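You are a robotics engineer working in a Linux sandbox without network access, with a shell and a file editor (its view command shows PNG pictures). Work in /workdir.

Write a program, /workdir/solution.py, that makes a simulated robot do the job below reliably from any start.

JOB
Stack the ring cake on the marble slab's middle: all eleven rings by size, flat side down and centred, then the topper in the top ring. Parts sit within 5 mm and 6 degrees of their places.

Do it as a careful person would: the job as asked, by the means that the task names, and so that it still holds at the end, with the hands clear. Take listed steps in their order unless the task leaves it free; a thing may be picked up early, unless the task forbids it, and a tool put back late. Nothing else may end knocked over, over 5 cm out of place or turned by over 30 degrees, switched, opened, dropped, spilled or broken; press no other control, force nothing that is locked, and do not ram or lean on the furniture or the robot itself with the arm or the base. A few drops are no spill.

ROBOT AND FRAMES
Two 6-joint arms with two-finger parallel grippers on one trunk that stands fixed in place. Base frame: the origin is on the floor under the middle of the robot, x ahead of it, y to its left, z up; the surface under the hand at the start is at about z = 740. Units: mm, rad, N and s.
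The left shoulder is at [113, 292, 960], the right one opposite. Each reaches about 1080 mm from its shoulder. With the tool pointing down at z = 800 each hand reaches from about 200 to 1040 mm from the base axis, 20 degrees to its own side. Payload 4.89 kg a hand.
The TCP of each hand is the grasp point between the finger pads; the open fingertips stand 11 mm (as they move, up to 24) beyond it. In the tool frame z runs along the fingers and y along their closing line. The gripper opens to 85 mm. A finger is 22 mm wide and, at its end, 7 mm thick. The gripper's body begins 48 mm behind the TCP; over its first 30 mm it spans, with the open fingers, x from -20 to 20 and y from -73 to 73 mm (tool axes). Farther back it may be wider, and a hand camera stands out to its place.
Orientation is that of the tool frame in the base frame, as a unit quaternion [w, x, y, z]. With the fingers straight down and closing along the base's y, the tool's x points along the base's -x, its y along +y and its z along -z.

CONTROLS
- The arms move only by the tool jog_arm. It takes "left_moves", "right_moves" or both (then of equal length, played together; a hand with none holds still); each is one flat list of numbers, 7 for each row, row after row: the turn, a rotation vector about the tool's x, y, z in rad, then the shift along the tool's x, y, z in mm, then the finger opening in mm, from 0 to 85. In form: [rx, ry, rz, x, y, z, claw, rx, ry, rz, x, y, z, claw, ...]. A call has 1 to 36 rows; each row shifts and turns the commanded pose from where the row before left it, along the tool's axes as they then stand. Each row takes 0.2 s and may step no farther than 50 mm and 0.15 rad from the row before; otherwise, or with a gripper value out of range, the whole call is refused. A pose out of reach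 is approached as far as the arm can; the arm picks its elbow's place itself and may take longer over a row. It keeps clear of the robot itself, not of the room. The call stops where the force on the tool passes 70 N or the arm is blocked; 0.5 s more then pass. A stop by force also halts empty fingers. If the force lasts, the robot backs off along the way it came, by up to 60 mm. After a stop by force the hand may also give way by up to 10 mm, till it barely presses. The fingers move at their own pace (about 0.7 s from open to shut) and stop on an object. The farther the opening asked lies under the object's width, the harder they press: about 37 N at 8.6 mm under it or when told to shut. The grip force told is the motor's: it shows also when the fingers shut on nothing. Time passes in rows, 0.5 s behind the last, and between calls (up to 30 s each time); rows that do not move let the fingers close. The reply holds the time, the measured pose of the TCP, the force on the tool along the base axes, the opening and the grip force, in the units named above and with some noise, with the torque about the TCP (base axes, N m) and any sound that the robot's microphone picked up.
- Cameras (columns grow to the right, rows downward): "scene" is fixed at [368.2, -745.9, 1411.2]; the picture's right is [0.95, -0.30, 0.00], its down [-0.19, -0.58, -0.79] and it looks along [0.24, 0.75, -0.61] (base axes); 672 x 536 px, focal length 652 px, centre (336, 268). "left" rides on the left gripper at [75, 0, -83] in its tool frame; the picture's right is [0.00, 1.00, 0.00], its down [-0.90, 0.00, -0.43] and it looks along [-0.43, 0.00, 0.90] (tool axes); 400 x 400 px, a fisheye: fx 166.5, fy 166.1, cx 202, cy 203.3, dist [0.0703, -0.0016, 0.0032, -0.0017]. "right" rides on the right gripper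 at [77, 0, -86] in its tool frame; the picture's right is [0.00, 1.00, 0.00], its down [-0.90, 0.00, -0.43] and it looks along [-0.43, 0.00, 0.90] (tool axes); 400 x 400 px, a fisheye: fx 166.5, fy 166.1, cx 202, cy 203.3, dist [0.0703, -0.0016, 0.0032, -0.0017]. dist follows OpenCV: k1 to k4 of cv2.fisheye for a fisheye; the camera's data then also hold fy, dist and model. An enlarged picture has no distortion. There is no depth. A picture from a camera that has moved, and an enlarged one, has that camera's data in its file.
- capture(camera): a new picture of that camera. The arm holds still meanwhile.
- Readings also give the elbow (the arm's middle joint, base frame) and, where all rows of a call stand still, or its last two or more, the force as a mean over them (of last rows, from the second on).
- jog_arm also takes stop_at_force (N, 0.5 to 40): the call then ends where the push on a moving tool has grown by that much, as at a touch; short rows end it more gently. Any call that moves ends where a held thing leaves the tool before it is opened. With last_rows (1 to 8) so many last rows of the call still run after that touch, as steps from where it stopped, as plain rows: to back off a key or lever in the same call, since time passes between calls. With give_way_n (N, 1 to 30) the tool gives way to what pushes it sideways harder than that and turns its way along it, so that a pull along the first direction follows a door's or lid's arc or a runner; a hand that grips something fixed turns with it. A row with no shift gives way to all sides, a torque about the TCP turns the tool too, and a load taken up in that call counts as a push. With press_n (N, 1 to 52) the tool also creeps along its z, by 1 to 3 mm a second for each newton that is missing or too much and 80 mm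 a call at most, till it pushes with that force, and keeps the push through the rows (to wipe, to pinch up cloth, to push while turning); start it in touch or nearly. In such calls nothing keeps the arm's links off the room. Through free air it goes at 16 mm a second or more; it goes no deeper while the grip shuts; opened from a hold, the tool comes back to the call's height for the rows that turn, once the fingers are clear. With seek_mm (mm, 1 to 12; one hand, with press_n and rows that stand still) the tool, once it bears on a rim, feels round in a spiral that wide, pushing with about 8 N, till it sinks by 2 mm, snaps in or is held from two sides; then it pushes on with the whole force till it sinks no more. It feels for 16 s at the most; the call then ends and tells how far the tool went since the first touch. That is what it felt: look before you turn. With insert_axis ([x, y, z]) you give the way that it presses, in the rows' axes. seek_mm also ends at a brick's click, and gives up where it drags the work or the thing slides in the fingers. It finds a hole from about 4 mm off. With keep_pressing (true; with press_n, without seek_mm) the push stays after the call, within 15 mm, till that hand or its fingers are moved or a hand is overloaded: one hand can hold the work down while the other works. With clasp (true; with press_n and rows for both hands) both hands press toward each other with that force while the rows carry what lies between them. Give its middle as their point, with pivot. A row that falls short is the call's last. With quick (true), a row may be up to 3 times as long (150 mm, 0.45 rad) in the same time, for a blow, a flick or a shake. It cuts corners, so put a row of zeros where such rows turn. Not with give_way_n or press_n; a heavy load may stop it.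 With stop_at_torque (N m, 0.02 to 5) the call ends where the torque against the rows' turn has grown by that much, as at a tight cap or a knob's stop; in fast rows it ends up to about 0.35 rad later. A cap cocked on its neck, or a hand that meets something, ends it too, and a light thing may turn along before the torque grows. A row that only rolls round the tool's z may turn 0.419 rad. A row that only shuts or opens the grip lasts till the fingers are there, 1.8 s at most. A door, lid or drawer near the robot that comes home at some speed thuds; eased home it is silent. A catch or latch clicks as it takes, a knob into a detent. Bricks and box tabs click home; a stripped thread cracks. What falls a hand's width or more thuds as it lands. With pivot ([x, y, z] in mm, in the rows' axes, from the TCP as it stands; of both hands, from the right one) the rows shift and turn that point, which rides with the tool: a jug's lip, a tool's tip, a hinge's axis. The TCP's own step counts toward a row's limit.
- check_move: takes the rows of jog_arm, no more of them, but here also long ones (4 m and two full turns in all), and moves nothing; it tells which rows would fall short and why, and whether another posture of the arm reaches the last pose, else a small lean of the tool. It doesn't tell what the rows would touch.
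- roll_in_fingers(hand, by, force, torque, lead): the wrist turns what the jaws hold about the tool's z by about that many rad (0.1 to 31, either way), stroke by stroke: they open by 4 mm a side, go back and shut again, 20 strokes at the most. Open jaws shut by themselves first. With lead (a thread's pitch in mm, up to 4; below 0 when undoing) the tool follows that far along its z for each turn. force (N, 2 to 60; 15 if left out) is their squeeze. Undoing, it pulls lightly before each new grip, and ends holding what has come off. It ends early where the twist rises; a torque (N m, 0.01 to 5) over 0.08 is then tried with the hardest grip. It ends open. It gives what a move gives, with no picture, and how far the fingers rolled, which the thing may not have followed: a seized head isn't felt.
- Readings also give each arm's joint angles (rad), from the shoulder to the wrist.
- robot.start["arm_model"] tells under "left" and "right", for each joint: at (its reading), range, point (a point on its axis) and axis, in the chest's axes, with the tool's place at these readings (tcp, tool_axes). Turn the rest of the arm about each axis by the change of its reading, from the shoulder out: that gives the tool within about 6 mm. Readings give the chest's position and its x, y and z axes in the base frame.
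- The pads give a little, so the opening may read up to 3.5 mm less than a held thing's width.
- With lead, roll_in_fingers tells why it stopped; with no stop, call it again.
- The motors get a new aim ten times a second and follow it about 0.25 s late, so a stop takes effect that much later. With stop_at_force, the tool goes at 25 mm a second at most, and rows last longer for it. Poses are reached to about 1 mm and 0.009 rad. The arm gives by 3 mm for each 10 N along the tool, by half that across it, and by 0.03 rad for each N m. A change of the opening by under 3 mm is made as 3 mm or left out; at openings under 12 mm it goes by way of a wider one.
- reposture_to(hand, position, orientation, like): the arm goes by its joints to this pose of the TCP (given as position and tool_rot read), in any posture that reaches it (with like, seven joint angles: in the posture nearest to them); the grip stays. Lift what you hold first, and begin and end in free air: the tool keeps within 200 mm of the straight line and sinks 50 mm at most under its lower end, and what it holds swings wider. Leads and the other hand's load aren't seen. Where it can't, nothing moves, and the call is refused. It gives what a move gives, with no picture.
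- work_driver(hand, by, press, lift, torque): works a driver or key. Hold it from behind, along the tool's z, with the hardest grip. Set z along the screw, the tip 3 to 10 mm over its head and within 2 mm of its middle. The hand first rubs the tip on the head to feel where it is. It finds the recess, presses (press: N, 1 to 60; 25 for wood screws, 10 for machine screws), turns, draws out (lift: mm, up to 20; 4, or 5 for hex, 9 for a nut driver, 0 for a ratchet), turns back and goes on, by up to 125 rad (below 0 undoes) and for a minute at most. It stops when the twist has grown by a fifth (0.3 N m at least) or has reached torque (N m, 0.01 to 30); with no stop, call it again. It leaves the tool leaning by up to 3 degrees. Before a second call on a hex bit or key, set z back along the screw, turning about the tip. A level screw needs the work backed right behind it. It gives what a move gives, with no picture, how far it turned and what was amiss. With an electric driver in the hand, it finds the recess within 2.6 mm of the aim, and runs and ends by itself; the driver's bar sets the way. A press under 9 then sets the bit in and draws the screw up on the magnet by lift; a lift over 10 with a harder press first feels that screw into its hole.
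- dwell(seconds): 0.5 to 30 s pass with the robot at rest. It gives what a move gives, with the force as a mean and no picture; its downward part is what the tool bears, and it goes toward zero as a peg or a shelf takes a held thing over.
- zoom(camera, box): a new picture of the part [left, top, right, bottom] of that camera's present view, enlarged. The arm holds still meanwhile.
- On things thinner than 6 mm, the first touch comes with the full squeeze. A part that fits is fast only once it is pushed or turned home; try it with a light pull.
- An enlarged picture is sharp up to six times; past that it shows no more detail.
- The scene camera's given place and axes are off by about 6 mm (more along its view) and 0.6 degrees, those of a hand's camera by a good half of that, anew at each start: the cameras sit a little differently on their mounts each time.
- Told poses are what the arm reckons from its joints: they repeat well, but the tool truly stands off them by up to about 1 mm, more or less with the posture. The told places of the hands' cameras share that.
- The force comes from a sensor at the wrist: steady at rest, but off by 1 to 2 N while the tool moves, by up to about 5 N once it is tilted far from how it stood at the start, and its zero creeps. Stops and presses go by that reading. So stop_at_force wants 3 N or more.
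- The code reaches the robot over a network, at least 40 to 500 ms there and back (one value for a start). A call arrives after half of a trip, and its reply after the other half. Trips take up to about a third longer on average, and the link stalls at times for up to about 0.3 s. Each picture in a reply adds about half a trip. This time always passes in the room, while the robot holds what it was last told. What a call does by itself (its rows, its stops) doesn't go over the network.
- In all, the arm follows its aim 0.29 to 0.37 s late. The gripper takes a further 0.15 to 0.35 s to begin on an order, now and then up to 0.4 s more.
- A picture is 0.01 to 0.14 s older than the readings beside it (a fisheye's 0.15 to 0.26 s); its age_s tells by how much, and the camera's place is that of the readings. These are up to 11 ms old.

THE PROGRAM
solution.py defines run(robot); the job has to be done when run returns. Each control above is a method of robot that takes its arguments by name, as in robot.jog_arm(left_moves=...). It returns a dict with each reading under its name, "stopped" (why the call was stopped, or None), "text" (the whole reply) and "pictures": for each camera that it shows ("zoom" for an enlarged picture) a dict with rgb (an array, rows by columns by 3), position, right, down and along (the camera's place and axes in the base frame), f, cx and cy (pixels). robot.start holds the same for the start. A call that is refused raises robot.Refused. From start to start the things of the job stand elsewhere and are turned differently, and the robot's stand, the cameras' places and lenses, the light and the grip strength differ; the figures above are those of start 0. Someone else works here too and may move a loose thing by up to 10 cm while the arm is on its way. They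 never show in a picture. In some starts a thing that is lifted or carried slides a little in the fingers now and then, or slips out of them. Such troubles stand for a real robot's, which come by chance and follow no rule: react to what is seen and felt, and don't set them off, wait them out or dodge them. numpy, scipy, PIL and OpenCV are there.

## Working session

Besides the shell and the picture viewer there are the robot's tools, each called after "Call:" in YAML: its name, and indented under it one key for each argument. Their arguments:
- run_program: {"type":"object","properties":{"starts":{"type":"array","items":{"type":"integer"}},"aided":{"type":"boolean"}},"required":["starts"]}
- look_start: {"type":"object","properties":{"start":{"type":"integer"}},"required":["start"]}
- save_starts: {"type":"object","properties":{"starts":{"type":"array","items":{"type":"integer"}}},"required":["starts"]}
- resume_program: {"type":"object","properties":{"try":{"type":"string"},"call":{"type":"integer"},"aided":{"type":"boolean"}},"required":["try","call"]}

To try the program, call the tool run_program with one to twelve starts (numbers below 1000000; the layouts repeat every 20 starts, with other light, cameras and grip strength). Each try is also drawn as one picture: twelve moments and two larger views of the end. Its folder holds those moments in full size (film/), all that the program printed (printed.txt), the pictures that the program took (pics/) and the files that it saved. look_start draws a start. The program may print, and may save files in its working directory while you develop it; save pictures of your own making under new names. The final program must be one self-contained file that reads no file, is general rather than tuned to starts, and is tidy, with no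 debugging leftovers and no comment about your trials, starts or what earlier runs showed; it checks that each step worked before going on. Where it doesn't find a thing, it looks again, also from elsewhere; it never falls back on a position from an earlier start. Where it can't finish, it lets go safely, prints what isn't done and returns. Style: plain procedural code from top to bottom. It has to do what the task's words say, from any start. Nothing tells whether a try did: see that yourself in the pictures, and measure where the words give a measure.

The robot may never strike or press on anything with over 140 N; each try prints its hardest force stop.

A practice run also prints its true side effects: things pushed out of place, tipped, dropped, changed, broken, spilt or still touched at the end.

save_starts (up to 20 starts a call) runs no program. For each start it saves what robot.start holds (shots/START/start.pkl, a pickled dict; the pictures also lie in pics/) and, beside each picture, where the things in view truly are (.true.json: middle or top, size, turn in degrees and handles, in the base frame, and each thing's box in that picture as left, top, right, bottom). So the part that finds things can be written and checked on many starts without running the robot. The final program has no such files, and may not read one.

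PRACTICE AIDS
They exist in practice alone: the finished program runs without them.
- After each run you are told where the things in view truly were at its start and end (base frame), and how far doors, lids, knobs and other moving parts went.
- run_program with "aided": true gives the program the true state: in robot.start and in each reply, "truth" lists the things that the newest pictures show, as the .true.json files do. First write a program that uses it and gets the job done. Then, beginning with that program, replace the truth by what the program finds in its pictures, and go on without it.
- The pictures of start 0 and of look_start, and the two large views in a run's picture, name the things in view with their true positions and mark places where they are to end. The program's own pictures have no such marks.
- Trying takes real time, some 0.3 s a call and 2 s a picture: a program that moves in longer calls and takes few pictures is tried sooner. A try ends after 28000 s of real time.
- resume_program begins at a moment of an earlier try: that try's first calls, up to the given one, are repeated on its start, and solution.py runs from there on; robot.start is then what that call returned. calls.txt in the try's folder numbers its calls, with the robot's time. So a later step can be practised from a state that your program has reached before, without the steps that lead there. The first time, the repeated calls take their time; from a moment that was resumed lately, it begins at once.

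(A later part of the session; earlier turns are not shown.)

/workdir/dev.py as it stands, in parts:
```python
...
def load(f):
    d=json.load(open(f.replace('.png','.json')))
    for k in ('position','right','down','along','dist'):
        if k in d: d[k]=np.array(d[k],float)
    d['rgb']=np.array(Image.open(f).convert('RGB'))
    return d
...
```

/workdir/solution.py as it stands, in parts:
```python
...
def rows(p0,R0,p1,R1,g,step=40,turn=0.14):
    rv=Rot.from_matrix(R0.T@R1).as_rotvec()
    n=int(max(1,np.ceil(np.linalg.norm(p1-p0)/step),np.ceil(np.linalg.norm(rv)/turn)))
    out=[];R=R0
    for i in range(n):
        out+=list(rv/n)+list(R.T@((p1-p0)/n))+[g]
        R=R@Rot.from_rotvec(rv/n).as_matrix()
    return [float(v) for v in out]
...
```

```bash
cd /workdir; ls; cat base.py; cat dev.py; cat sheet.py; ls runs
```

```text
base.py
dev.py
pics
runs
sheet.py
shots
solution.py
start0
t1.py
t2.py
import numpy as np
from scipy.spatial.transform import Rotation as Rot
S={}
def note(r):
    for k,v in r.items():
        if k not in ('pictures',): S[k]=v
    return r
def pose(h):
    w,x,y,z=S[h+'_tool_rot']
    return np.array(S[h+'_position'],float),Rot.from_quat([x,y,z,w]).as_matrix()
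def down(yaw=0.):
    return Rot.from_euler('z',yaw).as_matrix()@np.diag([-1.,1,-1])
def rows(p0,R0,p1,R1,g,step=40,turn=0.14):
    rv=Rot.from_matrix(R0.T@R1).as_rotvec()
    n=int(max(1,np.ceil(np.linalg.norm(p1-p0)/step),np.ceil(np.linalg.norm(rv)/turn)))
    out=[];R=R0
    for i in range(n):
        out+=list(rv/n)+list(R.T@((p1-p0)/n))+[g]
        R=R@Rot.from_rotvec(rv/n).as_matrix()
    return [float(v) for v in out]
def go(robot,h,p,R,g,step=40,**kw):
    p0,R0=pose(h)
    r=note(robot.jog_arm(**{h+'_moves':rows(p0,R0,np.array(p,float),R,g,step)},**kw))
    p2,R2=pose(h)
    print(h,'go',np.round(p,1),'err',np.round(p2-p,1),np.round(Rot.from_matrix(R2@R.T).as_rotvec(),4),'w',S[h+'_gripper_width'],'F',S[h+'_finger_force'],S[h+'_ft_force'],S[h+'_moment'],'t',S['clock'],r['stopped'],list(r['pictures']))
    return r
def grip(robot,h,g):
    r=note(robot.jog_arm(**{h+'_moves':[0,0,0,0,0,0,g]}))
    print(h,'grip',g,'w',S[h+'_gripper_width'],'F',S[h+'_finger_force'],S[h+'_ft_force'],S[h+'_moment'],S[h+'_position'],'t',S['clock'],r['stopped'])
    return r
def tr(r,d): return [(t['centre'],t['tilt']) for t in r['truth'] if t['size'][0]==d]
def ext(g): return np.interp(g,[0,16,30,40,50,60,70,85],[24.2,24.1,23.3,22.2,20.7,18.6,16.0,10.6])
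Z=np.array([0,0,1.])
def start_at(robot,d): return np.array(tr(robot.start,d)[0][0][:2]+[0.])
def topview(robot,h,c):
    go(robot,h,[c[0]+76,c[1],880],down(),30)
    robot.zoom(camera=h,box=[202-75,129-75,202+75,129+75])
import json,numpy as np,cv2
from PIL import Image
def load(f):
    d=json.load(open(f.replace('.png','.json')))
    for k in ('position','right','down','along','dist'):
        if k in d: d[k]=np.array(d[k],float)
    d['rgb']=np.array(Image.open(f).convert('RGB'))
    return d
def proj(p,X):
    q=(X-p['position'])@np.stack([p['right'],p['down'],p['along']],1)
    if 'dist' in p:
        r=np.hypot(q[...,0],q[...,1])+1e-9; t=np.arctan2(r,q[...,2]); k=p['dist']
        s=t*(1+k[0]*t**2+k[1]*t**4+k[2]*t**6+k[3]*t**8)/r
        return np.stack([p['cx']+p['f']*s*q[...,0],p['cy']+p['fy']*s*q[...,1]],-1)
    return np.stack([p['cx']+p['f']*q[...,0]/q[...,2],p['cy']+p['f']*q[...,1]/q[...,2]],-1)
def rect(p,c,z,half,res=0.5):
    g=np.arange(-half,half+res/2,res)
    X=np.stack([c[0]-g[:,None]+0*g[None],c[1]-g[None]+0*g[:,None],np.full((len(g),len(g)),z)],-1)
    uv=(proj(p,X)-0.5).astype(np.float32)
    return cv2.remap(p['rgb'],uv[...,0],uv[...,1],cv2.INTER_CUBIC)
import sys,glob
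from PIL import Image, ImageDraw
def sheet(fs,out,cell=500,cols=4):
    rows=(len(fs)+cols-1)//cols
    W=Image.new('RGB',(cell*cols,cell*rows))
    for i,f in enumerate(fs):
        im=Image.open(f).convert('RGB'); s=cell/max(im.size)
        im=im.resize((int(im.size[0]*s),int(im.size[1]*s)),Image.LANCZOS)
        ImageDraw.Draw(im).text((3,3),f.split('/')[-1],fill=(0,255,0))
        W.paste(im,((i%cols)*cell,(i//cols)*cell))
    W.save(out)
if __name__=='__main__':
    sheet(sys.argv[3:],'pics/a.png',int(sys.argv[1]),int(sys.argv[2]))
002_start0
003_start0
004_start0
005_start0
006_start0
007_start0
008_start0
009_start0
010_start0
```

```bash
cd /workdir; cat solution.py | tail -80; cat shots/0/pics/000_scene.true.json | head -150
```

```text
import numpy as np
from scipy.spatial.transform import Rotation as Rot
S={}
def note(r):
    for k,v in r.items():
        if k not in ('pictures',): S[k]=v
    return r
def pose(h):
    w,x,y,z=S[h+'_tool_rot']
    return np.array(S[h+'_position'],float),Rot.from_quat([x,y,z,w]).as_matrix()
def down(yaw=0.):
    return Rot.from_euler('z',yaw).as_matrix()@np.diag([-1.,1,-1])
def rows(p0,R0,p1,R1,g,step=40,turn=0.14):
    rv=Rot.from_matrix(R0.T@R1).as_rotvec()
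    n=int(max(1,np.ceil(np.linalg.norm(p1-p0)/step),np.ceil(np.linalg.norm(rv)/turn)))
    out=[];R=R0
    for i in range(n):
        out+=list(rv/n)+list(R.T@((p1-p0)/n))+[g]
        R=R@Rot.from_rotvec(rv/n).as_matrix()
    return [float(v) for v in out]
def go(robot,h,p,R,g,step=40,**kw):
    p0,R0=pose(h)
    r=note(robot.jog_arm(**{h+'_moves':rows(p0,R0,np.array(p,float),R,g,step)},**kw))
    p2,R2=pose(h)
    print(h,'go',np.round(p,1),'err',np.round(p2-p,1),np.round(Rot.from_matrix(R2@R.T).as_rotvec(),4),'w',S[h+'_gripper_width'],'F',S[h+'_finger_force'],S[h+'_ft_force'],S[h+'_moment'],'t',S['clock'],r['stopped'],list(r['pictures']))
    return r
def grip(robot,h,g):
    r=note(robot.jog_arm(**{h+'_moves':[0,0,0,0,0,0,g]}))
    print(h,'grip',g,'w',S[h+'_gripper_width'],'F',S[h+'_finger_force'],S[h+'_ft_force'],S[h+'_moment'],S[h+'_position'],'t',S['clock'],r['stopped'])
    return r
def tr(r,d): return [(t['centre'],t['tilt']) for t in r['truth'] if t['size'][0]==d]
def ext(g): return np.interp(g,[0,16,30,40,50,60,70,85],[24.2,24.1,23.3,22.2,20.7,18.6,16.0,10.6])
Z=np.array([0,0,1.])
def start_at(robot,d): return np.array(tr(robot.start,d)[0][0][:2]+[0.])
def topview(robot,h,c):
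    go(robot,h,[c[0]+76,c[1],880],down(),30)
    robot.zoom(camera=h,box=[202-75,129-75,202+75,129+75])
def log(tag,robot,h,fn):
    t=S['clock']; r=note(fn()); 
    print(f"{tag} t{S['clock']-t:.1f} w{S[h+'_gripper_width']} F{S[h+'_finger_force']}"+('*STOP*' if r['stopped'] else ''),end=' | ')
def hold(robot,h,d,side,g,mode,clear=0.7,pre=20):
    print('\n=====',h,d,g,mode,clear,end='  ')
    c=start_at(robot,d)
    R=down()
    p=c+[0,side*(d/2-8.3),744+clear+24.1]
    for q,gg,st in ((p+Z*50,28,40),(p+Z*4,28,40),(p,pre,2)):
        note(robot.jog_arm(**{h+'_moves':rows(*pose(h),q,R,gg,st)}))
    J=lambda m:(lambda:robot.jog_arm(**{h+'_moves':m}))
    log('',robot,h,J([0,0,0,0,0,0,g]))
    for i in range(5):
        if mode=='dwell': log('',robot,h,lambda:robot.dwell(seconds=0.5))
        if mode=='rows': log('',robot,h,J([0,0,0,0,0,0,g]))
    note(robot.jog_arm(**{h+'_moves':[0,0,0,0,0,0,28]}))
    note(robot.jog_arm(**{h+'_moves':rows(*pose(h),p+Z*70,R,28)}))
def run(robot):
    note(robot.start)
    hold(robot,'right',110,-1,14,'dwell')
    hold(robot,'right',110,1,14,'dwell')
    hold(robot,'right',110,1,14,'rows')
    for cl in (0.3,2,4,6,8,10,12):
        hold(robot,'right',120,-1,14 if cl<7 else 12,'dwell',cl)
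    for d in (90,140,120):
        hold(robot,'right',d,-1,14,'rows')
        hold(robot,'right',d,1,14,'rows')
    for d in (80,100,130,150):
        hold(robot,'left',d,-1,14,'rows')
        hold(robot,'left',d,-1,15,'rows')
    hold(robot,'right',110,-1,12,'rows')
{"time_s": 0.0, "things": [{"name": "marble cake slab", "centre": [552.0, 62.0, 749.0], "size": [180.0, 180.0, 18.0], "yaw": -91.0, "tilt": 0, "foot_top_z": [740.0, 758.0], "box": [240, 243, 352, 318]}, {"name": "cake ring", "centre": [680.0, 432.0, 752.0], "size": [150.0, 150.0, 16.0], "yaw": 94.0, "tilt": 0, "foot_top_z": [744.0, 760.0], "box": [275, 144, 347, 183]}, {"name": "cake ring", "centre": [698.0, -271.0, 752.0], "size": [140.0, 140.0, 16.0], "yaw": 130.0, "tilt": 0, "foot_top_z": [744.0, 760.0], "box": [415, 368, 526, 458]}, {"name": "cake ring", "centre": [565.0, 294.0, 752.0], "size": [130.0, 130.0, 16.0], "yaw": 174.0, "tilt": 0, "foot_top_z": [744.0, 760.0], "box": [238, 184, 307, 226]}, {"name": "cake ring", "centre": [568.0, -131.0, 752.0], "size": [120.0, 120.0, 16.0], "yaw": -150.0, "tilt": 0, "foot_top_z": [744.0, 760.0], "box": [298, 325, 384, 392]}, {"name": "cake ring", "centre": [714.0, -121.0, 752.0], "size": [110.0, 110.0, 16.0], "yaw": -110.0, "tilt": 0, "foot_top_z": [744.0, 760.0], "box": [396, 305, 472, 362]}, {"name": "cake ring", "centre": [714.0, 284.0, 752.0], "size": [100.0, 100.0, 16.0], "yaw": -66.0, "tilt": 0, "foot_top_z": [744.0, 760.0], "box": [323, 180, 375, 212]}, {"name": "cake ring", "centre": [563.0, -305.0, 752.0], "size": [90.0, 90.0, 16.0], "yaw": -30.0, "tilt": 0, "foot_top_z": [744.0, 760.0], "box": [343, 424, 419, 492]}, {"name": "cake ring", "centre": [533.0, 453.0, 752.0], "size": [80.0, 80.0, 16.0], "yaw": 14.0, "tilt": 0, "foot_top_z": [744.0, 760.0],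 "box": [220, 156, 260, 180]}, {"name": "cake ring", "centre": [680.0, 432.0, 752.0], "size": [70.0, 70.0, 16.0], "yaw": 54.0, "tilt": 0, "foot_top_z": [744.0, 760.0], "box": [294, 152, 326, 174]}, {"name": "cake ring", "centre": [698.0, -271.0, 752.0], "size": [60.0, 60.0, 16.0], "yaw": 90.0, "tilt": 0, "foot_top_z": [744.0, 760.0], "box": [445, 390, 494, 432]}, {"name": "cake ring", "centre": [565.0, 294.0, 752.0], "size": [50.0, 50.0, 16.0], "yaw": 134.0, "tilt": 0, "foot_top_z": [744.0, 760.0], "box": [259, 194, 286, 214]}, {"name": "chocolate topper", "centre": [513.0, -221.0, 765.0], "size": [36.0, 36.0, 43.0], "yaw": 90.0, "tilt": 0, "foot_top_z": [744.0, 787.0], "box": [308, 392, 336, 422]}, {"name": "grey baking sheet", "centre": [626.0, 369.0, 744.0], "size": [320.0, 310.0, 9.0], "yaw": -86.0, "tilt": 0, "foot_top_z": [740.0, 749.0], "box": [203, 141, 395, 242]}, {"name": "black baking sheet", "centre": [638.0, -205.0, 744.0], "size": [320.0, 310.0, 9.0], "yaw": -90.0, "tilt": 0, "foot_top_z": [740.0, 749.0], "box": [271, 294, 569, 519]}, {"name": "ring cake leaflet", "centre": [917.0, 95.0, 873.0], "size": [420.0, 193.0, 265.0], "yaw": -89.0, "tilt": 0, "foot_top_z": [740.0, 1005.0], "box": [394, 49, 630, 321]}]}
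```

View /workdir/start0/pics/000_scene.png

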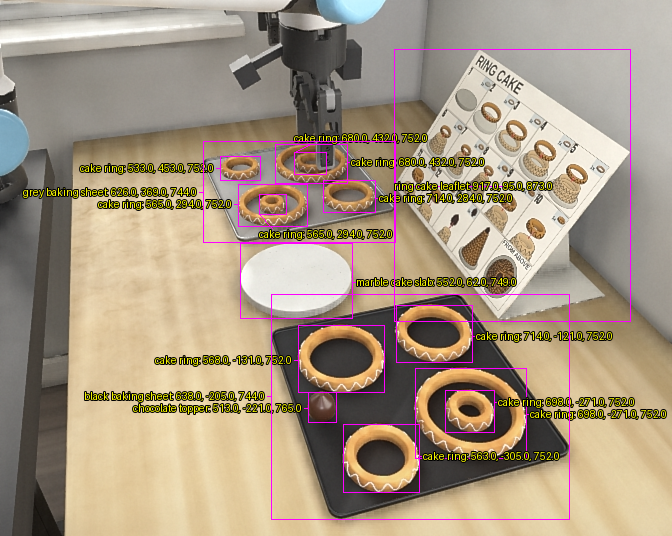

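```bash
cd /workdir; cat runs/010_start0/printed.txt | cut -c1-400 | head -80; ls runs/010_start0
```

```text
===== right 110 14 dwell 0.7   t1.2 w16.0 F5.2 |  t1.2 w15.7 F6.5 |  t1.1 w14.8 F4.0 |  t1.2 w23.5 F0.1 |  t1.1 w14.3 F2.5 |  t1.2 w14.3 F1.6 | 
===== right 110 14 dwell 0.7   t1.4 w14.8 F2.1 |  t1.1 w14.3 F1.4 |  t1.2 w14.3 F1.5 |  t1.1 w14.3 F1.3 |  t1.2 w14.3 F1.1 |  t1.1 w14.3 F1.3 | 
===== right 110 14 rows 0.7   t2.0 w17.9 F0.3*STOP* |  t0.9 w14.3 F1.7 |  t1.0 w14.3 F1.3 |  t1.0 w14.3 F0.9 |  t1.0 w14.3 F1.4 |  t1.0 w14.3 F0.9 | 
===== right 120 14 dwell 0.3   t1.4 w15.7 F3.8 |  t1.1 w15.1 F2.6 |  t1.2 w15.1 F2.4 |  t1.1 w14.8 F2.0 |  t1.2 w13.2 F36.6 |  t1.2 w14.8 F2.1 | 
===== right 120 14 dwell 2   t2.2 w23.5 F0.1*STOP* |  t1.1 w14.8 F1.9 |  t1.2 w14.3 F1.5 |  t1.1 w14.3 F1.4 |  t1.2 w14.3 F1.0 |  t1.1 w14.3 F1.1 | 
===== right 120 14 dwell 4   t1.4 w14.8 F2.6 |  t1.1 w14.0 F1.0 |  t1.2 w11.2 F24.0 |  t1.2 w13.7 F0.2 |  t1.1 w13.7 F0.1 |  t1.2 w13.7 F0.3 | 
===== right 120 14 dwell 6   t1.2 w13.7 F0.0 |  t1.2 w13.7 F0.2 |  t1.1 w13.7 F0.0 |  t1.2 w13.7 F0.0 |  t1.1 w13.7 F0.1 |  t1.2 w13.7 F0.1 | 
===== right 120 12 dwell 8   t1.3 w11.5 F0.1 |  t1.2 w11.5 F0.2 |  t1.2 w11.5 F0.5 |  t1.1 w11.5 F0.4 |  t1.2 w11.5 F0.1 |  t1.1 w11.5 F0.0 | 
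===== right 120 12 dwell 10   t1.6 w11.5 F0.1 |  t1.2 w11.5 F0.1 |  t1.1 w11.5 F0.1 |  t1.2 w11.5 F0.1 |  t1.1 w11.5 F0.1 |  t1.2 w11.5 F0.1 | 
===== right 120 12 dwell 12   t1.4 w11.5 F0.1 |  t1.2 w11.5 F0.1 |  t1.1 w11.5 F0.1 |  t1.2 w11.5 F0.0 |  t1.2 w11.5 F0.1 |  t1.1 w11.5 F0.0 | 
===== right 90 14 rows 0.7   t1.4 w15.7 F6.1 |  t0.9 w15.1 F3.4 |  t1.0 w14.8 F2.8 |  t1.0 w14.8 F2.7 |  t1.0 w14.8 F2.8 |  t1.0 w14.8 F3.1 | 
===== right 90 14 rows 0.7   t1.4 w16.0 F4.8 |  t1.7 w14.3 F32.8 |  t0.8 w14.8 F3.4*STOP* |  t1.0 w14.3 F2.1 |  t1.0 w14.3 F1.7 |  t1.0 w14.3 F1.6 | 
===== right 140 14 rows 0.7   t1.2 w16.0 F5.4 |  t1.0 w15.7 F3.3 |  t1.0 w15.1 F3.0 |  t1.0 w15.1 F2.3 |  t0.9 w15.1 F2.7 |  t1.0 w14.8 F2.1 | 
===== right 140 14 rows 0.7   t1.4 w16.0 F6.7 |  t1.0 w15.1 F4.3 |  t1.0 w15.1 F3.6 |  t1.0 w14.8 F2.7 |  t1.0 w14.8 F2.5 |  t1.0 w14.8 F2.4 | 
===== right 120 14 rows 0.7   t1.2 w14.3 F0.0 |  t1.0 w14.3 F0.1 |  t1.1 w14.3 F0.0 |  t1.0 w14.3 F0.0 |  t1.0 w14.3 F0.1 |  t1.0 w14.3 F0.0 | 
===== right 120 14 rows 0.7   t1.4 w14.0 F0.7 |  t1.0 w14.0 F0.4 |  t1.0 w14.0 F0.8 |  t0.9 w14.0 F0.7 |  t1.0 w14.0 F0.4 |  t1.0 w14.0 F0.4 | 
===== left 80 14 rows 0.7   t1.2 w16.0 F5.1 |  t1.0 w15.7 F3.1 |  t1.6 w15.1 F2.8 |  t1.0 w15.1 F3.0 |  t1.0 w15.1 F2.7 |  t1.0 w15.1 F2.8 | 
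===== left 80 15 rows 0.7   t1.4 w16.5 F3.9 |  t1.0 w15.7 F3.0 |  t1.0 w15.7 F1.8 |  t1.0 w15.7 F1.8 |  t1.0 w15.7 F1.9 |  t1.0 w15.7 F1.8 | 
===== left 100 14 rows 0.7   t1.4 w16.0 F4.7 |  t1.0 w15.7 F3.1 |  t1.6 w14.8 F2.2 |  t1.0 w14.8 F2.1 |  t1.0 w14.8 F1.9 |  t1.0 w14.8 F2.1 | 
===== left 100 15 rows 0.7   t1.3 w16.5 F4.5 |  t1.0 w15.7 F2.9 |  t1.0 w15.7 F2.3 |  t1.0 w15.7 F2.0 |  t1.0 w15.7 F1.3 |  t0.9 w15.7 F1.8 | 
===== left 130 14 rows 0.7   t1.4 w15.7 F4.2 |  t1.0 w15.1 F2.4 |  t0.9 w15.1 F2.2 |  t1.0 w14.8 F2.2 |  t1.0 w14.8 F1.6 |  t1.0 w14.8 F2.0 | 
===== left 130 15 rows 0.7   t1.3 w16.0 F3.4 |  t1.0 w15.7 F1.9 |  t0.9 w15.1 F2.3 |  t1.0 w15.1 F1.3 |  t1.0 w15.1 F2.1 |  t1.0 w15.1 F1.2 | 
===== left 150 14 rows 0.7   t1.3 w16.0 F5.4 |  t1.0 w15.1 F3.9 |  t1.0 w15.1 F2.4 |  t1.0 w14.8 F2.5 |  t1.0 w14.8 F2.3 |  t1.0 w14.8 F2.3 | 
===== left 150 15 rows 0.7   t1.4 w16.0 F3.9 |  t1.0 w15.7 F2.5 |  t1.0 w15.1 F2.1 |  t1.0 w15.1 F2.0 |  t1.0 w15.1 F1.8 |  t1.0 w15.1 F1.4 | 
===== right 110 12 rows 0.7   t1.4 w12.0 F0.9 |  t1.0 w12.0 F1.5 |  t1.0 w12.0 F0.5 |  t1.0 w12.0 F1.2 |  t1.0 w12.0 F0.8 |  t0.9 w12.0 F0.5 | 
calls.txt
film
film.png
pics
printed.txt
solution.py
```

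```bash
cd /workdir; cut -c1-220 runs/005_start0/printed.txt | head -70; cat runs/010_start0/calls.txt | head -20
```

```text
===== 150 67 30 15.5
left go [680. 499. 830.] err [ 0.1  0.3 -0.2] [-0.004  0.     0.   ] w 30.5 F 0.2 [-0.1, -0.1, 0.0] [-0.01, 0.0, -0.01] t 1.7 None []
left go [680.  499.  772.6] err [-0.7 -0.3  0.6] [ 0.006 -0.004  0.   ] w 30.5 F 0.2 [-0.3, -0.3, 0.7] [0.03, -0.05, 0.0] t 2.9 None []
left go [680.  499.  768.6] err [ 0.2  0.4 -0.3] [-0.006  0.002  0.   ] w 30.5 F 0.0 [-0.3, -0.1, 0.2] [-0.04, -0.04, -0.01] t 4.3 None []
left grip 19.5 w 19.6 F 0.0 [-0.6, -0.2, 0.2] [0.0, -0.09, -0.01] [680.1, 499.0, 768.5] t 5.7 None
left grip 15.5 w 16.0 F 2.5 [-0.6, -0.4, 0.2] [0.02, -0.09, 0.0] [680.1, 499.1, 768.4] t 7.3 None
left grip 15.5 w 16.0 F 1.2 [-0.4, -0.2, 0.2] [-0.01, -0.06, 0.0] [680.1, 499.0, 768.4] t 8.3 None
left go [680.  499.  818.6] err [  0.6   0.6 -24.8] [-0.004  0.     0.   ] w 16.0 F 2.8 [-0.3, 0.2, -0.4] [-0.03, -0.04, -0.02] t 9.5 stopped in row 4 (left hand): the held thing left the tool; the commanded pose is now 
>>> 150 15.5 [([680.0, 434.0, 764.0], 10)] [-0.17, 0.1, -0.48] 16.0 1.5
left go [680.  499.  769.6] err [ 0.3 -0.3  0.8] [0.004 0.    0.   ] w 16.0 F 1.7 [0.3, -0.3, 2.1] [0.05, -0.04, 0.01] t 19.7 None []
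left grip 30 w 30.0 F 0.0 [-0.8, 0.0, 0.5] [-0.01, -0.12, 0.0] [680.3, 498.7, 769.4] t 21.1 None
left go [680. 499. 830.] err [-0.6  0.4  0.2] [-0.004 -0.002  0.   ] w 30.0 F 0.1 [-0.2, -0.2, 0.0] [0.01, -0.01, -0.02] t 22.3 None []
===== 140 -62 30 14.5
right go [ 698. -333.  830.] err [-0.7 -1.1  0.6] [0.006 0.006 0.002] w 30.0 F 0.1 [0.1, 0.2, 0.4] [-0.02, 0.02, 0.01] t 25.1 None []
right go [ 698.  -333.   772.6] err [ 0.4  1.  -0.2] [-0.008 -0.004  0.002] w 30.0 F 0.1 [0.3, 0.1, 0.2] [0.01, 0.02, 0.03] t 26.3 None []
right go [ 698.  -333.   768.6] err [ 0.4 -0.4 -0.2] [ 0.    -0.006 -0.008] w 30.0 F 0.0 [-0.1, 0.0, 0.6] [0.01, -0.03, 0.03] t 27.4 None []
right grip 18.5 w 17.9 F 0.0 [0.1, 0.2, 0.5] [-0.01, 0.01, 0.03] [698.4, -333.4, 768.3] t 28.8 None
right grip 14.5 w 15.7 F 4.3 [0.1, 0.1, 0.7] [-0.01, 0.02, 0.03] [698.4, -333.4, 768.4] t 30.5 None
right grip 14.5 w 15.1 F 3.2 [0.2, 0.0, 0.7] [0.01, 0.03, 0.02] [698.4, -333.4, 768.4] t 31.4 None
right go [ 698.  -333.   818.6] err [-0.8 -0.2  1. ] [ 0.    -0.006  0.002] w 14.8 F 2.9 [0.3, -0.4, -0.8] [0.06, 0.05, 0.04] t 33.4 None []
>>> 140 14.5 [([698.0, -275.0, 776.0], 23)] [0.34, -0.33, -0.64] 14.8 1.8
right go [ 698.  -333.   769.6] err [-0.4 -0.3 12.2] [ 0.    -0.006  0.   ] w 14.0 F 0.1 [0.1, -0.2, 1.4] [-0.02, -0.02, 0.03] t 43.7 stopped in row 4 (right hand): the held thing left the tool; the commanded pose is now
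right grip 30 w 30.0 F 0.0 [0.0, -0.2, 0.5] [0.02, -0.01, 0.03] [697.5, -333.3, 781.5] t 45.5 None
right go [ 698. -333.  830.] err [-0.1 -0.3 -0.1] [0.002 0.    0.   ] w 30.0 F 0.0 [0.1, 0.0, -0.3] [0.01, 0.02, 0.02] t 46.7 None []
===== 130 57 30 15
left go [565. 351. 830.] err [-0.2 -0.6  0.6] [-0.002 -0.004  0.   ] w 30.0 F 0.1 [-0.3, -0.2, 0.2] [0.01, -0.02, -0.02] t 48.5 None []
left go [565.  351.  772.6] err [-0.4  0.5 -0.4] [-0.002  0.008  0.   ] w 30.0 F 0.0 [-0.3, -0.2, 0.3] [0.02, -0.06, 0.01] t 49.7 None []
left go [565.  351.  768.6] err [ 0.7  0.3 -0.2] [ 0.006 -0.006  0.   ] w 30.0 F 0.1 [-0.1, -0.4, 0.0] [0.04, -0.01, 0.01] t 50.8 None []
left grip 19 w 18.8 F 0.0 [-0.3, -0.3, 0.1] [0.02, -0.03, 0.01] [565.7, 351.3, 768.3] t 52.0 None
left grip 15 w 16.0 F 2.8 [-0.2, -0.5, 0.4] [0.04, 0.0, 0.01] [565.6, 351.3, 768.4] t 53.6 None
left grip 15 w 15.7 F 1.4 [-0.4, -0.3, 0.5] [0.01, -0.02, 0.01] [565.6, 351.3, 768.4] t 54.6 None
left go [565.  351.  818.6] err [  0.1   0.5 -22.7] [0.002 0.004 0.   ] w 15.7 F 2.3 [0.1, 0.0, -0.7] [0.0, 0.01, -0.03] t 55.9 stopped in row 4 (left hand): the held thing left the tool; the commanded pose is now the me
>>> 130 15 [([565.0, 296.0, 765.0], 13)] [0.06, 0.02, -0.71] 15.1 1.3
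left go [565.  351.  769.6] err [-0.3 -0.6  0.8] [-0.002 -0.004  0.   ] w 15.7 F 2.2 [-0.8, -0.9, 2.4] [0.04, -0.01, -0.03] t 66.2 None []
left grip 30 w 30.5 F 0.1 [-0.3, -0.3, 0.4] [0.03, -0.05, -0.02] [564.6, 350.7, 769.8] t 67.6 None
left go [565. 351. 830.] err [ 0.3  0.1 -0.2] [0.    0.004 0.   ] w 30.5 F 0.1 [-0.3, 0.1, -0.1] [-0.04, -0.03, -0.02] t 68.8 None []
===== 120 0 63.205633616563176 72.20563361656318
right go [ 568. -131.  830.] err [-0.1  0.6  0.1] [ 0.    -0.002  0.   ] w 63.3 F 0.0 [0.5, -0.3, 0.2] [0.06, 0.06, 0.0] t 70.9 None []
right go [ 568.  -131.   766.1] err [ 0.  -0.6  0.4] [0.002 0.002 0.002] w 63.3 F 0.0 [0.3, -0.2, 0.3] [0.06, 0.02, 0.01] t 72.1 None []
right go [ 568.  -131.   762.1] err [ 0.3 -0.5  0.1] [0.002 0.    0.002] w 63.3 F 0.1 [0.4, -0.1, 0.1] [0.03, 0.04, 0.03] t 73.5 None []
right grip 68.20563361656318 w 68.0 F 0.0 [-0.4, -0.5, 3.0] [0.05, 0.0, 0.02] [568.3, -131.5, 762.7] t 74.7 None
right grip 72.20563361656318 w 72.0 F 0.0 [-0.2, -0.3, 0.9] [0.09, 0.02, 0.0] [568.2, -131.4, 761.9] t 76.1 None
right grip 72.20563361656318 w 72.0 F 0.0 [-0.3, -0.4, 0.9] [0.09, 0.01, 0.01] [568.2, -131.4, 761.9] t 77.1 None
right go [ 568.  -131.   812.1] err [ 0.3  0.3 -0.2] [0.004 0.    0.002] w 72.0 F 0.1 [0.1, -0.2, -0.2] [0.03, -0.01, 0.0] t 79.1 None []
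>>> 120 72.20563361656318 [([568.0, -131.0, 752.0], 0)] [0.01, -0.28, -0.33] 72.0 0.2
right go [ 568.  -131.   763.1] err [ 0.3 -0.2  1.7] [0.004 0.    0.   ] w 72.0 F 0.0 [0.1, -0.6, 4.5] [0.17, 0.02, 0.01] t 89.9 None []
right grip 63.205633616563176 w 61.9 F 0.1 [-0.1, 0.1, 0.5] [0.01, 0.0, 0.03] [568.2, -131.5, 763.6] t 91.3 None
right go [ 568. -131.  830.] err [ 0.3  0.4 -0.2] [0. 0. 0.] w 61.9 F 0.1 [0.3, -0.2, -0.1] [0.03, 0.02, 0.02] t 92.5 None []
===== 110 0 52.83314773547883 63.83314773547883
right go [ 714. -121.  830.] err [-0.5 -0.2  1. ] [0.    0.004 0.   ] w 53.2 F 0.1 [-0.1, -0.3, 0.2] [0.04, -0.07, 0.0] t 94.1 None []
right go [ 714.  -121.   768.4] err [ 0.2 -0.2 -0.3] [-0.004 -0.004  0.   ] w 53.2 F 0.0 [0.1, 0.0, 0.4] [0.0, 0.0, 0.04] t 95.3 None []
right go [ 714.  -121.   764.4] err [ 0.3 -0.1  0. ] [-0.004 -0.006  0.   ] w 53.2 F 0.1 [0.1, 0.1, 0.7] [0.0, 0.04, 0.04] t 96.4 None []
right grip 59.83314773547883 w 59.9 F 0.1 [0.3, 0.0, 2.0] [0.04, 0.01, 0.05] [714.4, -121.1, 764.9] t 97.8 None
right grip 63.83314773547883 w 64.4 F 0.1 [0.0, 0.0, 1.3] [-0.03, 0.04, 0.01] [714.2, -121.3, 764.2] t 99.4 None
right grip 63.83314773547883 w 64.4 F 0.0 [0.0, 0.2, 1.3] [-0.06, 0.04, 0.01] [714.3, -121.3, 764.2] t 100.4 None
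right go [ 714.  -121.   814.4] err [-0.9  0.2 -0.4] [-0.002 -0.006  0.   ] w 64.4 F 0.1 [0.1, -0.2, -0.6] [0.03, 0.0, 0.01] t 102.4 None []
>>> 110 63.83314773547883 [([713.0, -120.0, 802.0], 0)] [-0.05, -0.09, -0.55] 64.4 0.1
right go [ 714.  -121.   765.4] err [-0.3 -0.1  0.6] [0.    0.004 0.   ] w 64.4 F 0.1 [0.2, 0.2, 0.3] [-0.01, 0.02, 0.01] t 113.1 None []
right grip 52.83314773547883 w 54.3 F 0.0 [0.2, 0.4, 0.9] [-0.04, 0.02, 0.0] [713.8, -121.1, 766.0] t 114.5 None
right go [ 714. -121.  830.] err [0.1 0.  0.3] [ 0.006 -0.008  0.   ] w 54.3 F 0.0 [0.2, 0.3, -0.2] [-0.03, 0.01, 0.0] t 115.7 None []
===== 100 0 42.34283176858165 50.34283176858165
left go [714. 284. 830.] err [ 0.3 -1.1  0.4] [0.002 0.002 0.   ] w 42.3 F 0.1 [-0.3, -0.1, 0.3] [-0.02, -0.05, -0.02] t 117.4 None []
left go [714.  284.  770.3] err [0.4 1.1 0.4] [0. 0. 0.] w 42.3 F 0.0 [-0.5, -0.1, 0.7] [-0.02, -0.06, -0.01] t 118.6 None []
left go [714.  284.  766.3] err [-0.3 -0.5 -0.3] [0. 0. 0.] w 42.3 F 0.2 [-0.1, -0.2, 0.8] [0.0, 0.0, -0.01] t 120.0 None []
left grip 50.34283176858165 w 50.4 F 0.0 [0.0, 0.0, 0.8] [-0.03, 0.01, 0.0] [713.7, 283.4, 766.1] t 121.4 None
left grip 50.34283176858165 w 50.4 F 0.1 [-0.1, 0.1, 0.7] [-0.03, -0.01, -0.02] [713.7, 283.4, 766.1] t 122.4 None
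left go [714.  284.  816.3] err [-0.6  0.2  0. ] [ 0.    -0.002  0.   ] w 50.4 F 0.0 [-0.5, 0.0, -0.8] [-0.01, -0.07, -0.02] t 124.4 None []
>>> 100 50.34283176858165 [([714.0, 284.0, 802.0], 0)] [-0.31, 0.01, -0.86] 50.4 0.0
left go [714.  284.  767.3] err [ 0.4  0.  -0.3] [0. 0. 0.] w 50.4 F 0.0 [-0.1, 0.2, -0.2] [-0.04, 0.0, 0.01] t 135.1 None []
left grip 42.34283176858165 w 43.1 F 0.0 [-0.3, 0.0, 0.2] [-0.02, -0.04, 0.01] [714.3, 283.9, 767.0] t 137.3 None
1 2.3 s jog_arm
2 3.5 s jog_arm
3 4.9 s jog_arm
4 6.1 s jog_arm
5 7.3 s dwell
6 8.4 s dwell
7 9.6 s dwell
8 10.7 s dwell
9 11.9 s dwell
10 13.3 s jog_arm
11 14.4 s jog_arm
12 15.8 s jog_arm
13 17.0 s jog_arm
14 18.4 s jog_arm
15 19.8 s jog_arm
16 20.9 s dwell
17 22.1 s dwell
18 23.2 s dwell
19 24.4 s dwell
20 25.5 s dwell
```

```bash
cd /workdir; python3 - <<'E'
import json,glob,numpy as np
for s in range(20):
    th={}
    for f in glob.glob(f'shots/{s}/pics/*.true.json'):
        for t in json.load(open(f))['things']:
            k=t['name'].split()[0] if 'cake ring'!=t['name'] else int(t['size'][0])
            th[k]=t['centre'][:2]+[t['yaw']]
    print(s,' '.join(f"{k}:{int(v[0])},{int(v[1])}" for k,v in th.items() if k not in(70,60,50)), 'yaw',th.get('grey',[0]*3)[2],th.get('black',[0]*3)[2])
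E
```

```text
0 marble:552,62 150:680,432 140:698,-271 130:565,294 120:568,-131 110:714,-121 100:714,284 90:563,-305 80:533,453 chocolate:513,-221 grey:626,369 black:638,-205 ring:917,95 yaw -86.0 -90.0
1 marble:626,20 150:746,375 140:748,-321 130:622,245 120:618,-181 110:764,-171 100:770,225 90:613,-355 80:600,405 chocolate:563,-271 grey:688,315 black:688,-255 yaw -90.0 -90.0
2 marble:599,-29 150:742,319 140:748,-371 130:619,188 120:618,-231 110:764,-221 100:767,169 90:613,-405 80:597,366 chocolate:563,-321 grey:684,258 black:688,-305 yaw -90.0 -90.0
3 marble:622,24 150:736,392 140:750,-330 130:619,255 120:624,-187 110:770,-181 100:768,243 90:614,-361 80:588,414 chocolate:566,-275 black:692,-263 grey:681,329 ring:967,-6 yaw -87.0 -91.0
4 marble:549,81 150:700,439 140:698,-271 130:576,309 120:568,-131 110:714,-121 100:723,289 90:563,-305 80:552,495 chocolate:513,-221 black:638,-205 grey:642,379 yaw -90.0 -90.0
5 marble:592,-10 150:746,325 140:743,-375 130:622,195 120:619,-230 110:765,-226 100:770,175 90:607,-404 80:600,355 chocolate:560,-318 grey:688,265 black:686,-307 yaw -90.0 -92.0
6 marble:751,-24 150:845,339 140:848,-371 130:718,213 120:718,-231 110:864,-221 100:883,178 90:713,-405 80:677,380 chocolate:663,-321 grey:786,281 black:788,-305 yaw -92.0 -90.0
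7 marble:546,-78 150:695,290 140:698,-421 130:574,157 120:568,-281 110:714,-271 100:723,140 90:563,-455 80:549,316 chocolate:513,-371 grey:639,228 black:638,-355 ring:918,-148 yaw -89.0 -90.0
8 marble:583,-69 150:739,286 140:747,-428 130:625,148 120:621,-284 110:767,-279 100:774,139 90:611,-458 80:581,298 chocolate:563,-373 grey:686,222 black:689,-360 yaw -86.0 -92.0
9 marble:635,-14 150:746,325 140:730,-383 130:622,195 120:615,-230 110:762,-236 100:770,175 90:592,-402 80:600,355 chocolate:551,-313 grey:688,265 black:677,-311 ring:974,37 yaw -90.0 -96.0
10 marble:733,70 150:837,442 140:848,-271 130:719,307 120:718,-131 110:864,-121 100:883,279 90:713,-305 80:690,466 chocolate:663,-221 black:788,-205 grey:782,379 yaw -88.0 -90.0
11 marble:607,-71 150:796,275 140:797,-414 130:672,145 120:665,-276 110:811,-264 100:820,125 90:663,-450 80:650,305 chocolate:611,-367 black:736,-349 grey:738,215 yaw -90.0 -89.0
12 marble:657,41 150:787,389 140:786,-328 130:672,251 120:669,-177 110:815,-180 100:821,241 90:649,-350 80:638,419 chocolate:606,-262 grey:733,325 black:732,-257 yaw -86.0 -95.0
13 marble:606,-6 150:695,326 140:698,-371 130:567,199 120:568,-231 110:714,-221 100:715,175 90:563,-405 80:550,360 chocolate:513,-321 black:638,-305 grey:635,267 ring:914,-26 yaw -92.0 -90.0
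14 marble:575,-65 150:698,272 140:698,-421 130:572,143 120:568,-281 110:714,-271 100:740,118 90:563,-455 80:528,294 chocolate:513,-371 black:638,-355 grey:639,212 ring:935,-91 yaw -91.0 -90.0
15 marble:745,39 150:849,376 140:848,-321 130:725,246 120:718,-181 110:864,-171 100:873,226 90:713,-355 80:703,406 chocolate:663,-271 grey:791,316 black:788,-255 yaw -90.0 -90.0
16 marble:577,41 150:696,384 140:692,-332 130:568,258 120:568,-187 110:714,-183 100:715,233 90:556,-360 80:551,418 chocolate:509,-274 grey:636,326 black:635,-263 ring:918,8 yaw -92.0 -92.0
17 marble:741,-19 150:846,318 140:848,-371 130:715,195 120:718,-231 110:864,-221 100:862,167 90:713,-405 80:702,356 chocolate:663,-321 black:788,-305 grey:785,262 yaw -93.0 -90.0
18 marble:622,-10 150:759,323 140:748,-371 130:635,193 120:618,-231 110:764,-221 100:783,174 90:613,-405 80:613,353 chocolate:563,-321 black:688,-305 grey:701,263 yaw -90.0 -90.0
19 marble:703,96 150:796,425 140:765,-280 130:672,295 120:665,-117 110:810,-136 100:820,275 90:626,-287 80:650,455 chocolate:594,-195 black:719,-204 grey:738,365 yaw -90.0 -101.0
```

```bash
cd /workdir; cat > lib.py <<'E'
import numpy as np
from scipy.spatial.transform import Rotation as Rot
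S={}; CMD={}
Z=np.array([0,0,1.])
def note(r):
    for k,v in r.items():
        if k!='pictures': S[k]=v
    return r
def pose(h):
    w,x,y,z=S[h+'_tool_rot']
    return np.array(S[h+'_position'],float),Rot.from_quat([x,y,z,w]).as_matrix()
def init(robot):
    note(robot.start)
    for h in ('left','right'): CMD[h]=[*pose(h),S[h+'_gripper_width'] if S[h+'_gripper_width']<85 else 85.]
def down(yaw=0.):
    return Rot.from_euler('z',yaw).as_matrix()@np.diag([-1.,1,-1])
def leg(p0,R0,p1,R1,g,step=40,turn=0.14):
    rv=Rot.from_matrix(R0.T@R1).as_rotvec()
    n=int(max(1,np.ceil(np.linalg.norm(p1-p0)/step-1e-6),np.ceil(np.linalg.norm(rv)/turn)))
    out=[];R=R0
    for i in range(n):
        out.append([float(v) for v in [*(rv/n),*(R.T@((p1-p0)/n)),g]])
        R=R@Rot.from_rotvec(rv/n).as_matrix()
    return out
def path(robot,h,pts,**kw):
    p,R,g=CMD[h]; rows=[]
    for w in pts:
        p1=p if w.get('p') is None else np.array(w['p'],float); R1=w.get('R',R); g=w.get('g',g)
        rows+=leg(p,R,p1,R1,g,w.get('step',40)); p,R=p1,R1
    for i in range(0,len(rows),36):
        r=note(robot.jog_arm(**{h+'_moves':sum(rows[i:i+36],[])},**kw))
        if r['stopped']:
            CMD[h]=[*pose(h),g]
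            return r
    CMD[h]=[p,R,g]
    return r
def go(robot,h,p=None,R=None,g=None,step=40,**kw):
    w=dict(p=p,step=step)
    if R is not None: w['R']=R
    if g is not None: w['g']=g
    return path(robot,h,[w],**kw)
def ext(g): return float(np.interp(g,[0,16,30,40,50,60,70,85],[24.2,24.1,23.3,22.2,20.7,18.6,16.0,10.6]))
T={}
def learn(r):
    for t in r.get('truth',[]):
        k=t['name'].split()[0]
        if t['name']=='cake ring':
            k=int(round(max(t['size'][:2])/10)*10)
        T[k]=t
def wf(h): return f"w{S[h+'_gripper_width']} F{S[h+'_finger_force']}"+('*STOP*' if S['stopped'] else '')
def pinch_dir(d,h):
    c=np.array(T[d]['centre'][:2]); best=None
    for a in np.radians(np.arange(0,360,10)):
        u=np.array([np.cos(a),np.sin(a)]); f=c+u*(d/2+12)
        cl=min([np.linalg.norm(f-t['centre'][:2])-t['size'][0]/2 for k,t in T.items() if (isinstance(k,int) and k!=d and np.linalg.norm(c-t['centre'][:2])>20) or k=='chocolate']+[40])
        for k in ('grey','black'):
            t=T[k]; y=np.radians(t['yaw']); q=f-t['centre'][:2]; q=np.array([q@[np.cos(y),np.sin(y)],q@[-np.sin(y),np.cos(y)]])
            m=np.min(np.array(t['size'][:2])/2-np.abs(q))
            if m>-40: cl=min(cl,m-4)
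        sc=min(cl,25)+5*u[1]*(1 if h=='right' else -1)
        if best is None or sc>best[0]: best=(sc,a,cl)
    return best[1],best[2]
def yaw_for(a): return (a-np.pi/2+np.pi/2)%np.pi-np.pi/2
E
cat lib.py > solution.py; cat >> solution.py <<'E'
def hold(robot,h,d,g):
    a,cl=pinch_dir(d,h); u=np.array([np.cos(a),np.sin(a),0])
    print('\n==',h,d,g,'dir',round(np.degrees(a)),'cl',round(cl),end=': ')
    p=np.array(T[d]['centre'][:2]+[768.1])+u*(d/2-8.3); R=down(yaw_for(a))
    path(robot,h,[dict(p=p+Z*70,R=R,g=26),dict(p=p+Z*4)])
    go(robot,h,p-Z*4,step=2,stop_at_force=4)
    print('touch',round(pose(h)[0][2],1),S[h+'_ft_force'],end=' ')
    go(robot,h,pose(h)[0]+Z*0.5,g=20)
    go(robot,h,g=g); print(wf(h),end='|')
    for i in range(4):
        note(robot.dwell(seconds=0.5)); print(wf(h),end='|')
    p=CMD[h][0]
    go(robot,h,p+Z*40,step=10); print(' LIFT',wf(h),end='|')
    for i in range(5):
        note(robot.dwell(seconds=0.5)); print(wf(h),end='|')
    learn(robot.capture(camera=h)); print('\n      ',[(t['centre'],t['size'],t['tilt']) for k,t in T.items() if k==d],end=' ')
    go(robot,h,p,step=10); print(wf(h),end='|')
    path(robot,h,[dict(g=18),dict(g=26),dict(p=p+Z*70)])
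def run(robot):
    init(robot); learn(robot.start)
    for h in ('left','right'):
        if not all(k in T for k in (150,140,130,120,110,100,90,80,'grey','black')):
            k='grey' if h=='left' else 'black'
            go(robot,h,[700,300 if h=='left' else -300,1000]); learn(robot.capture(camera=h)); learn(robot.capture(camera='scene'))
    go(robot,'left',[450,350,950])
    for d in (140,120,110,90): hold(robot,'right',d,12)
    go(robot,'right',[450,-350,950])
    for d in (150,130,100,80): hold(robot,'left',d,12)
E
```

```text
(no output)
```

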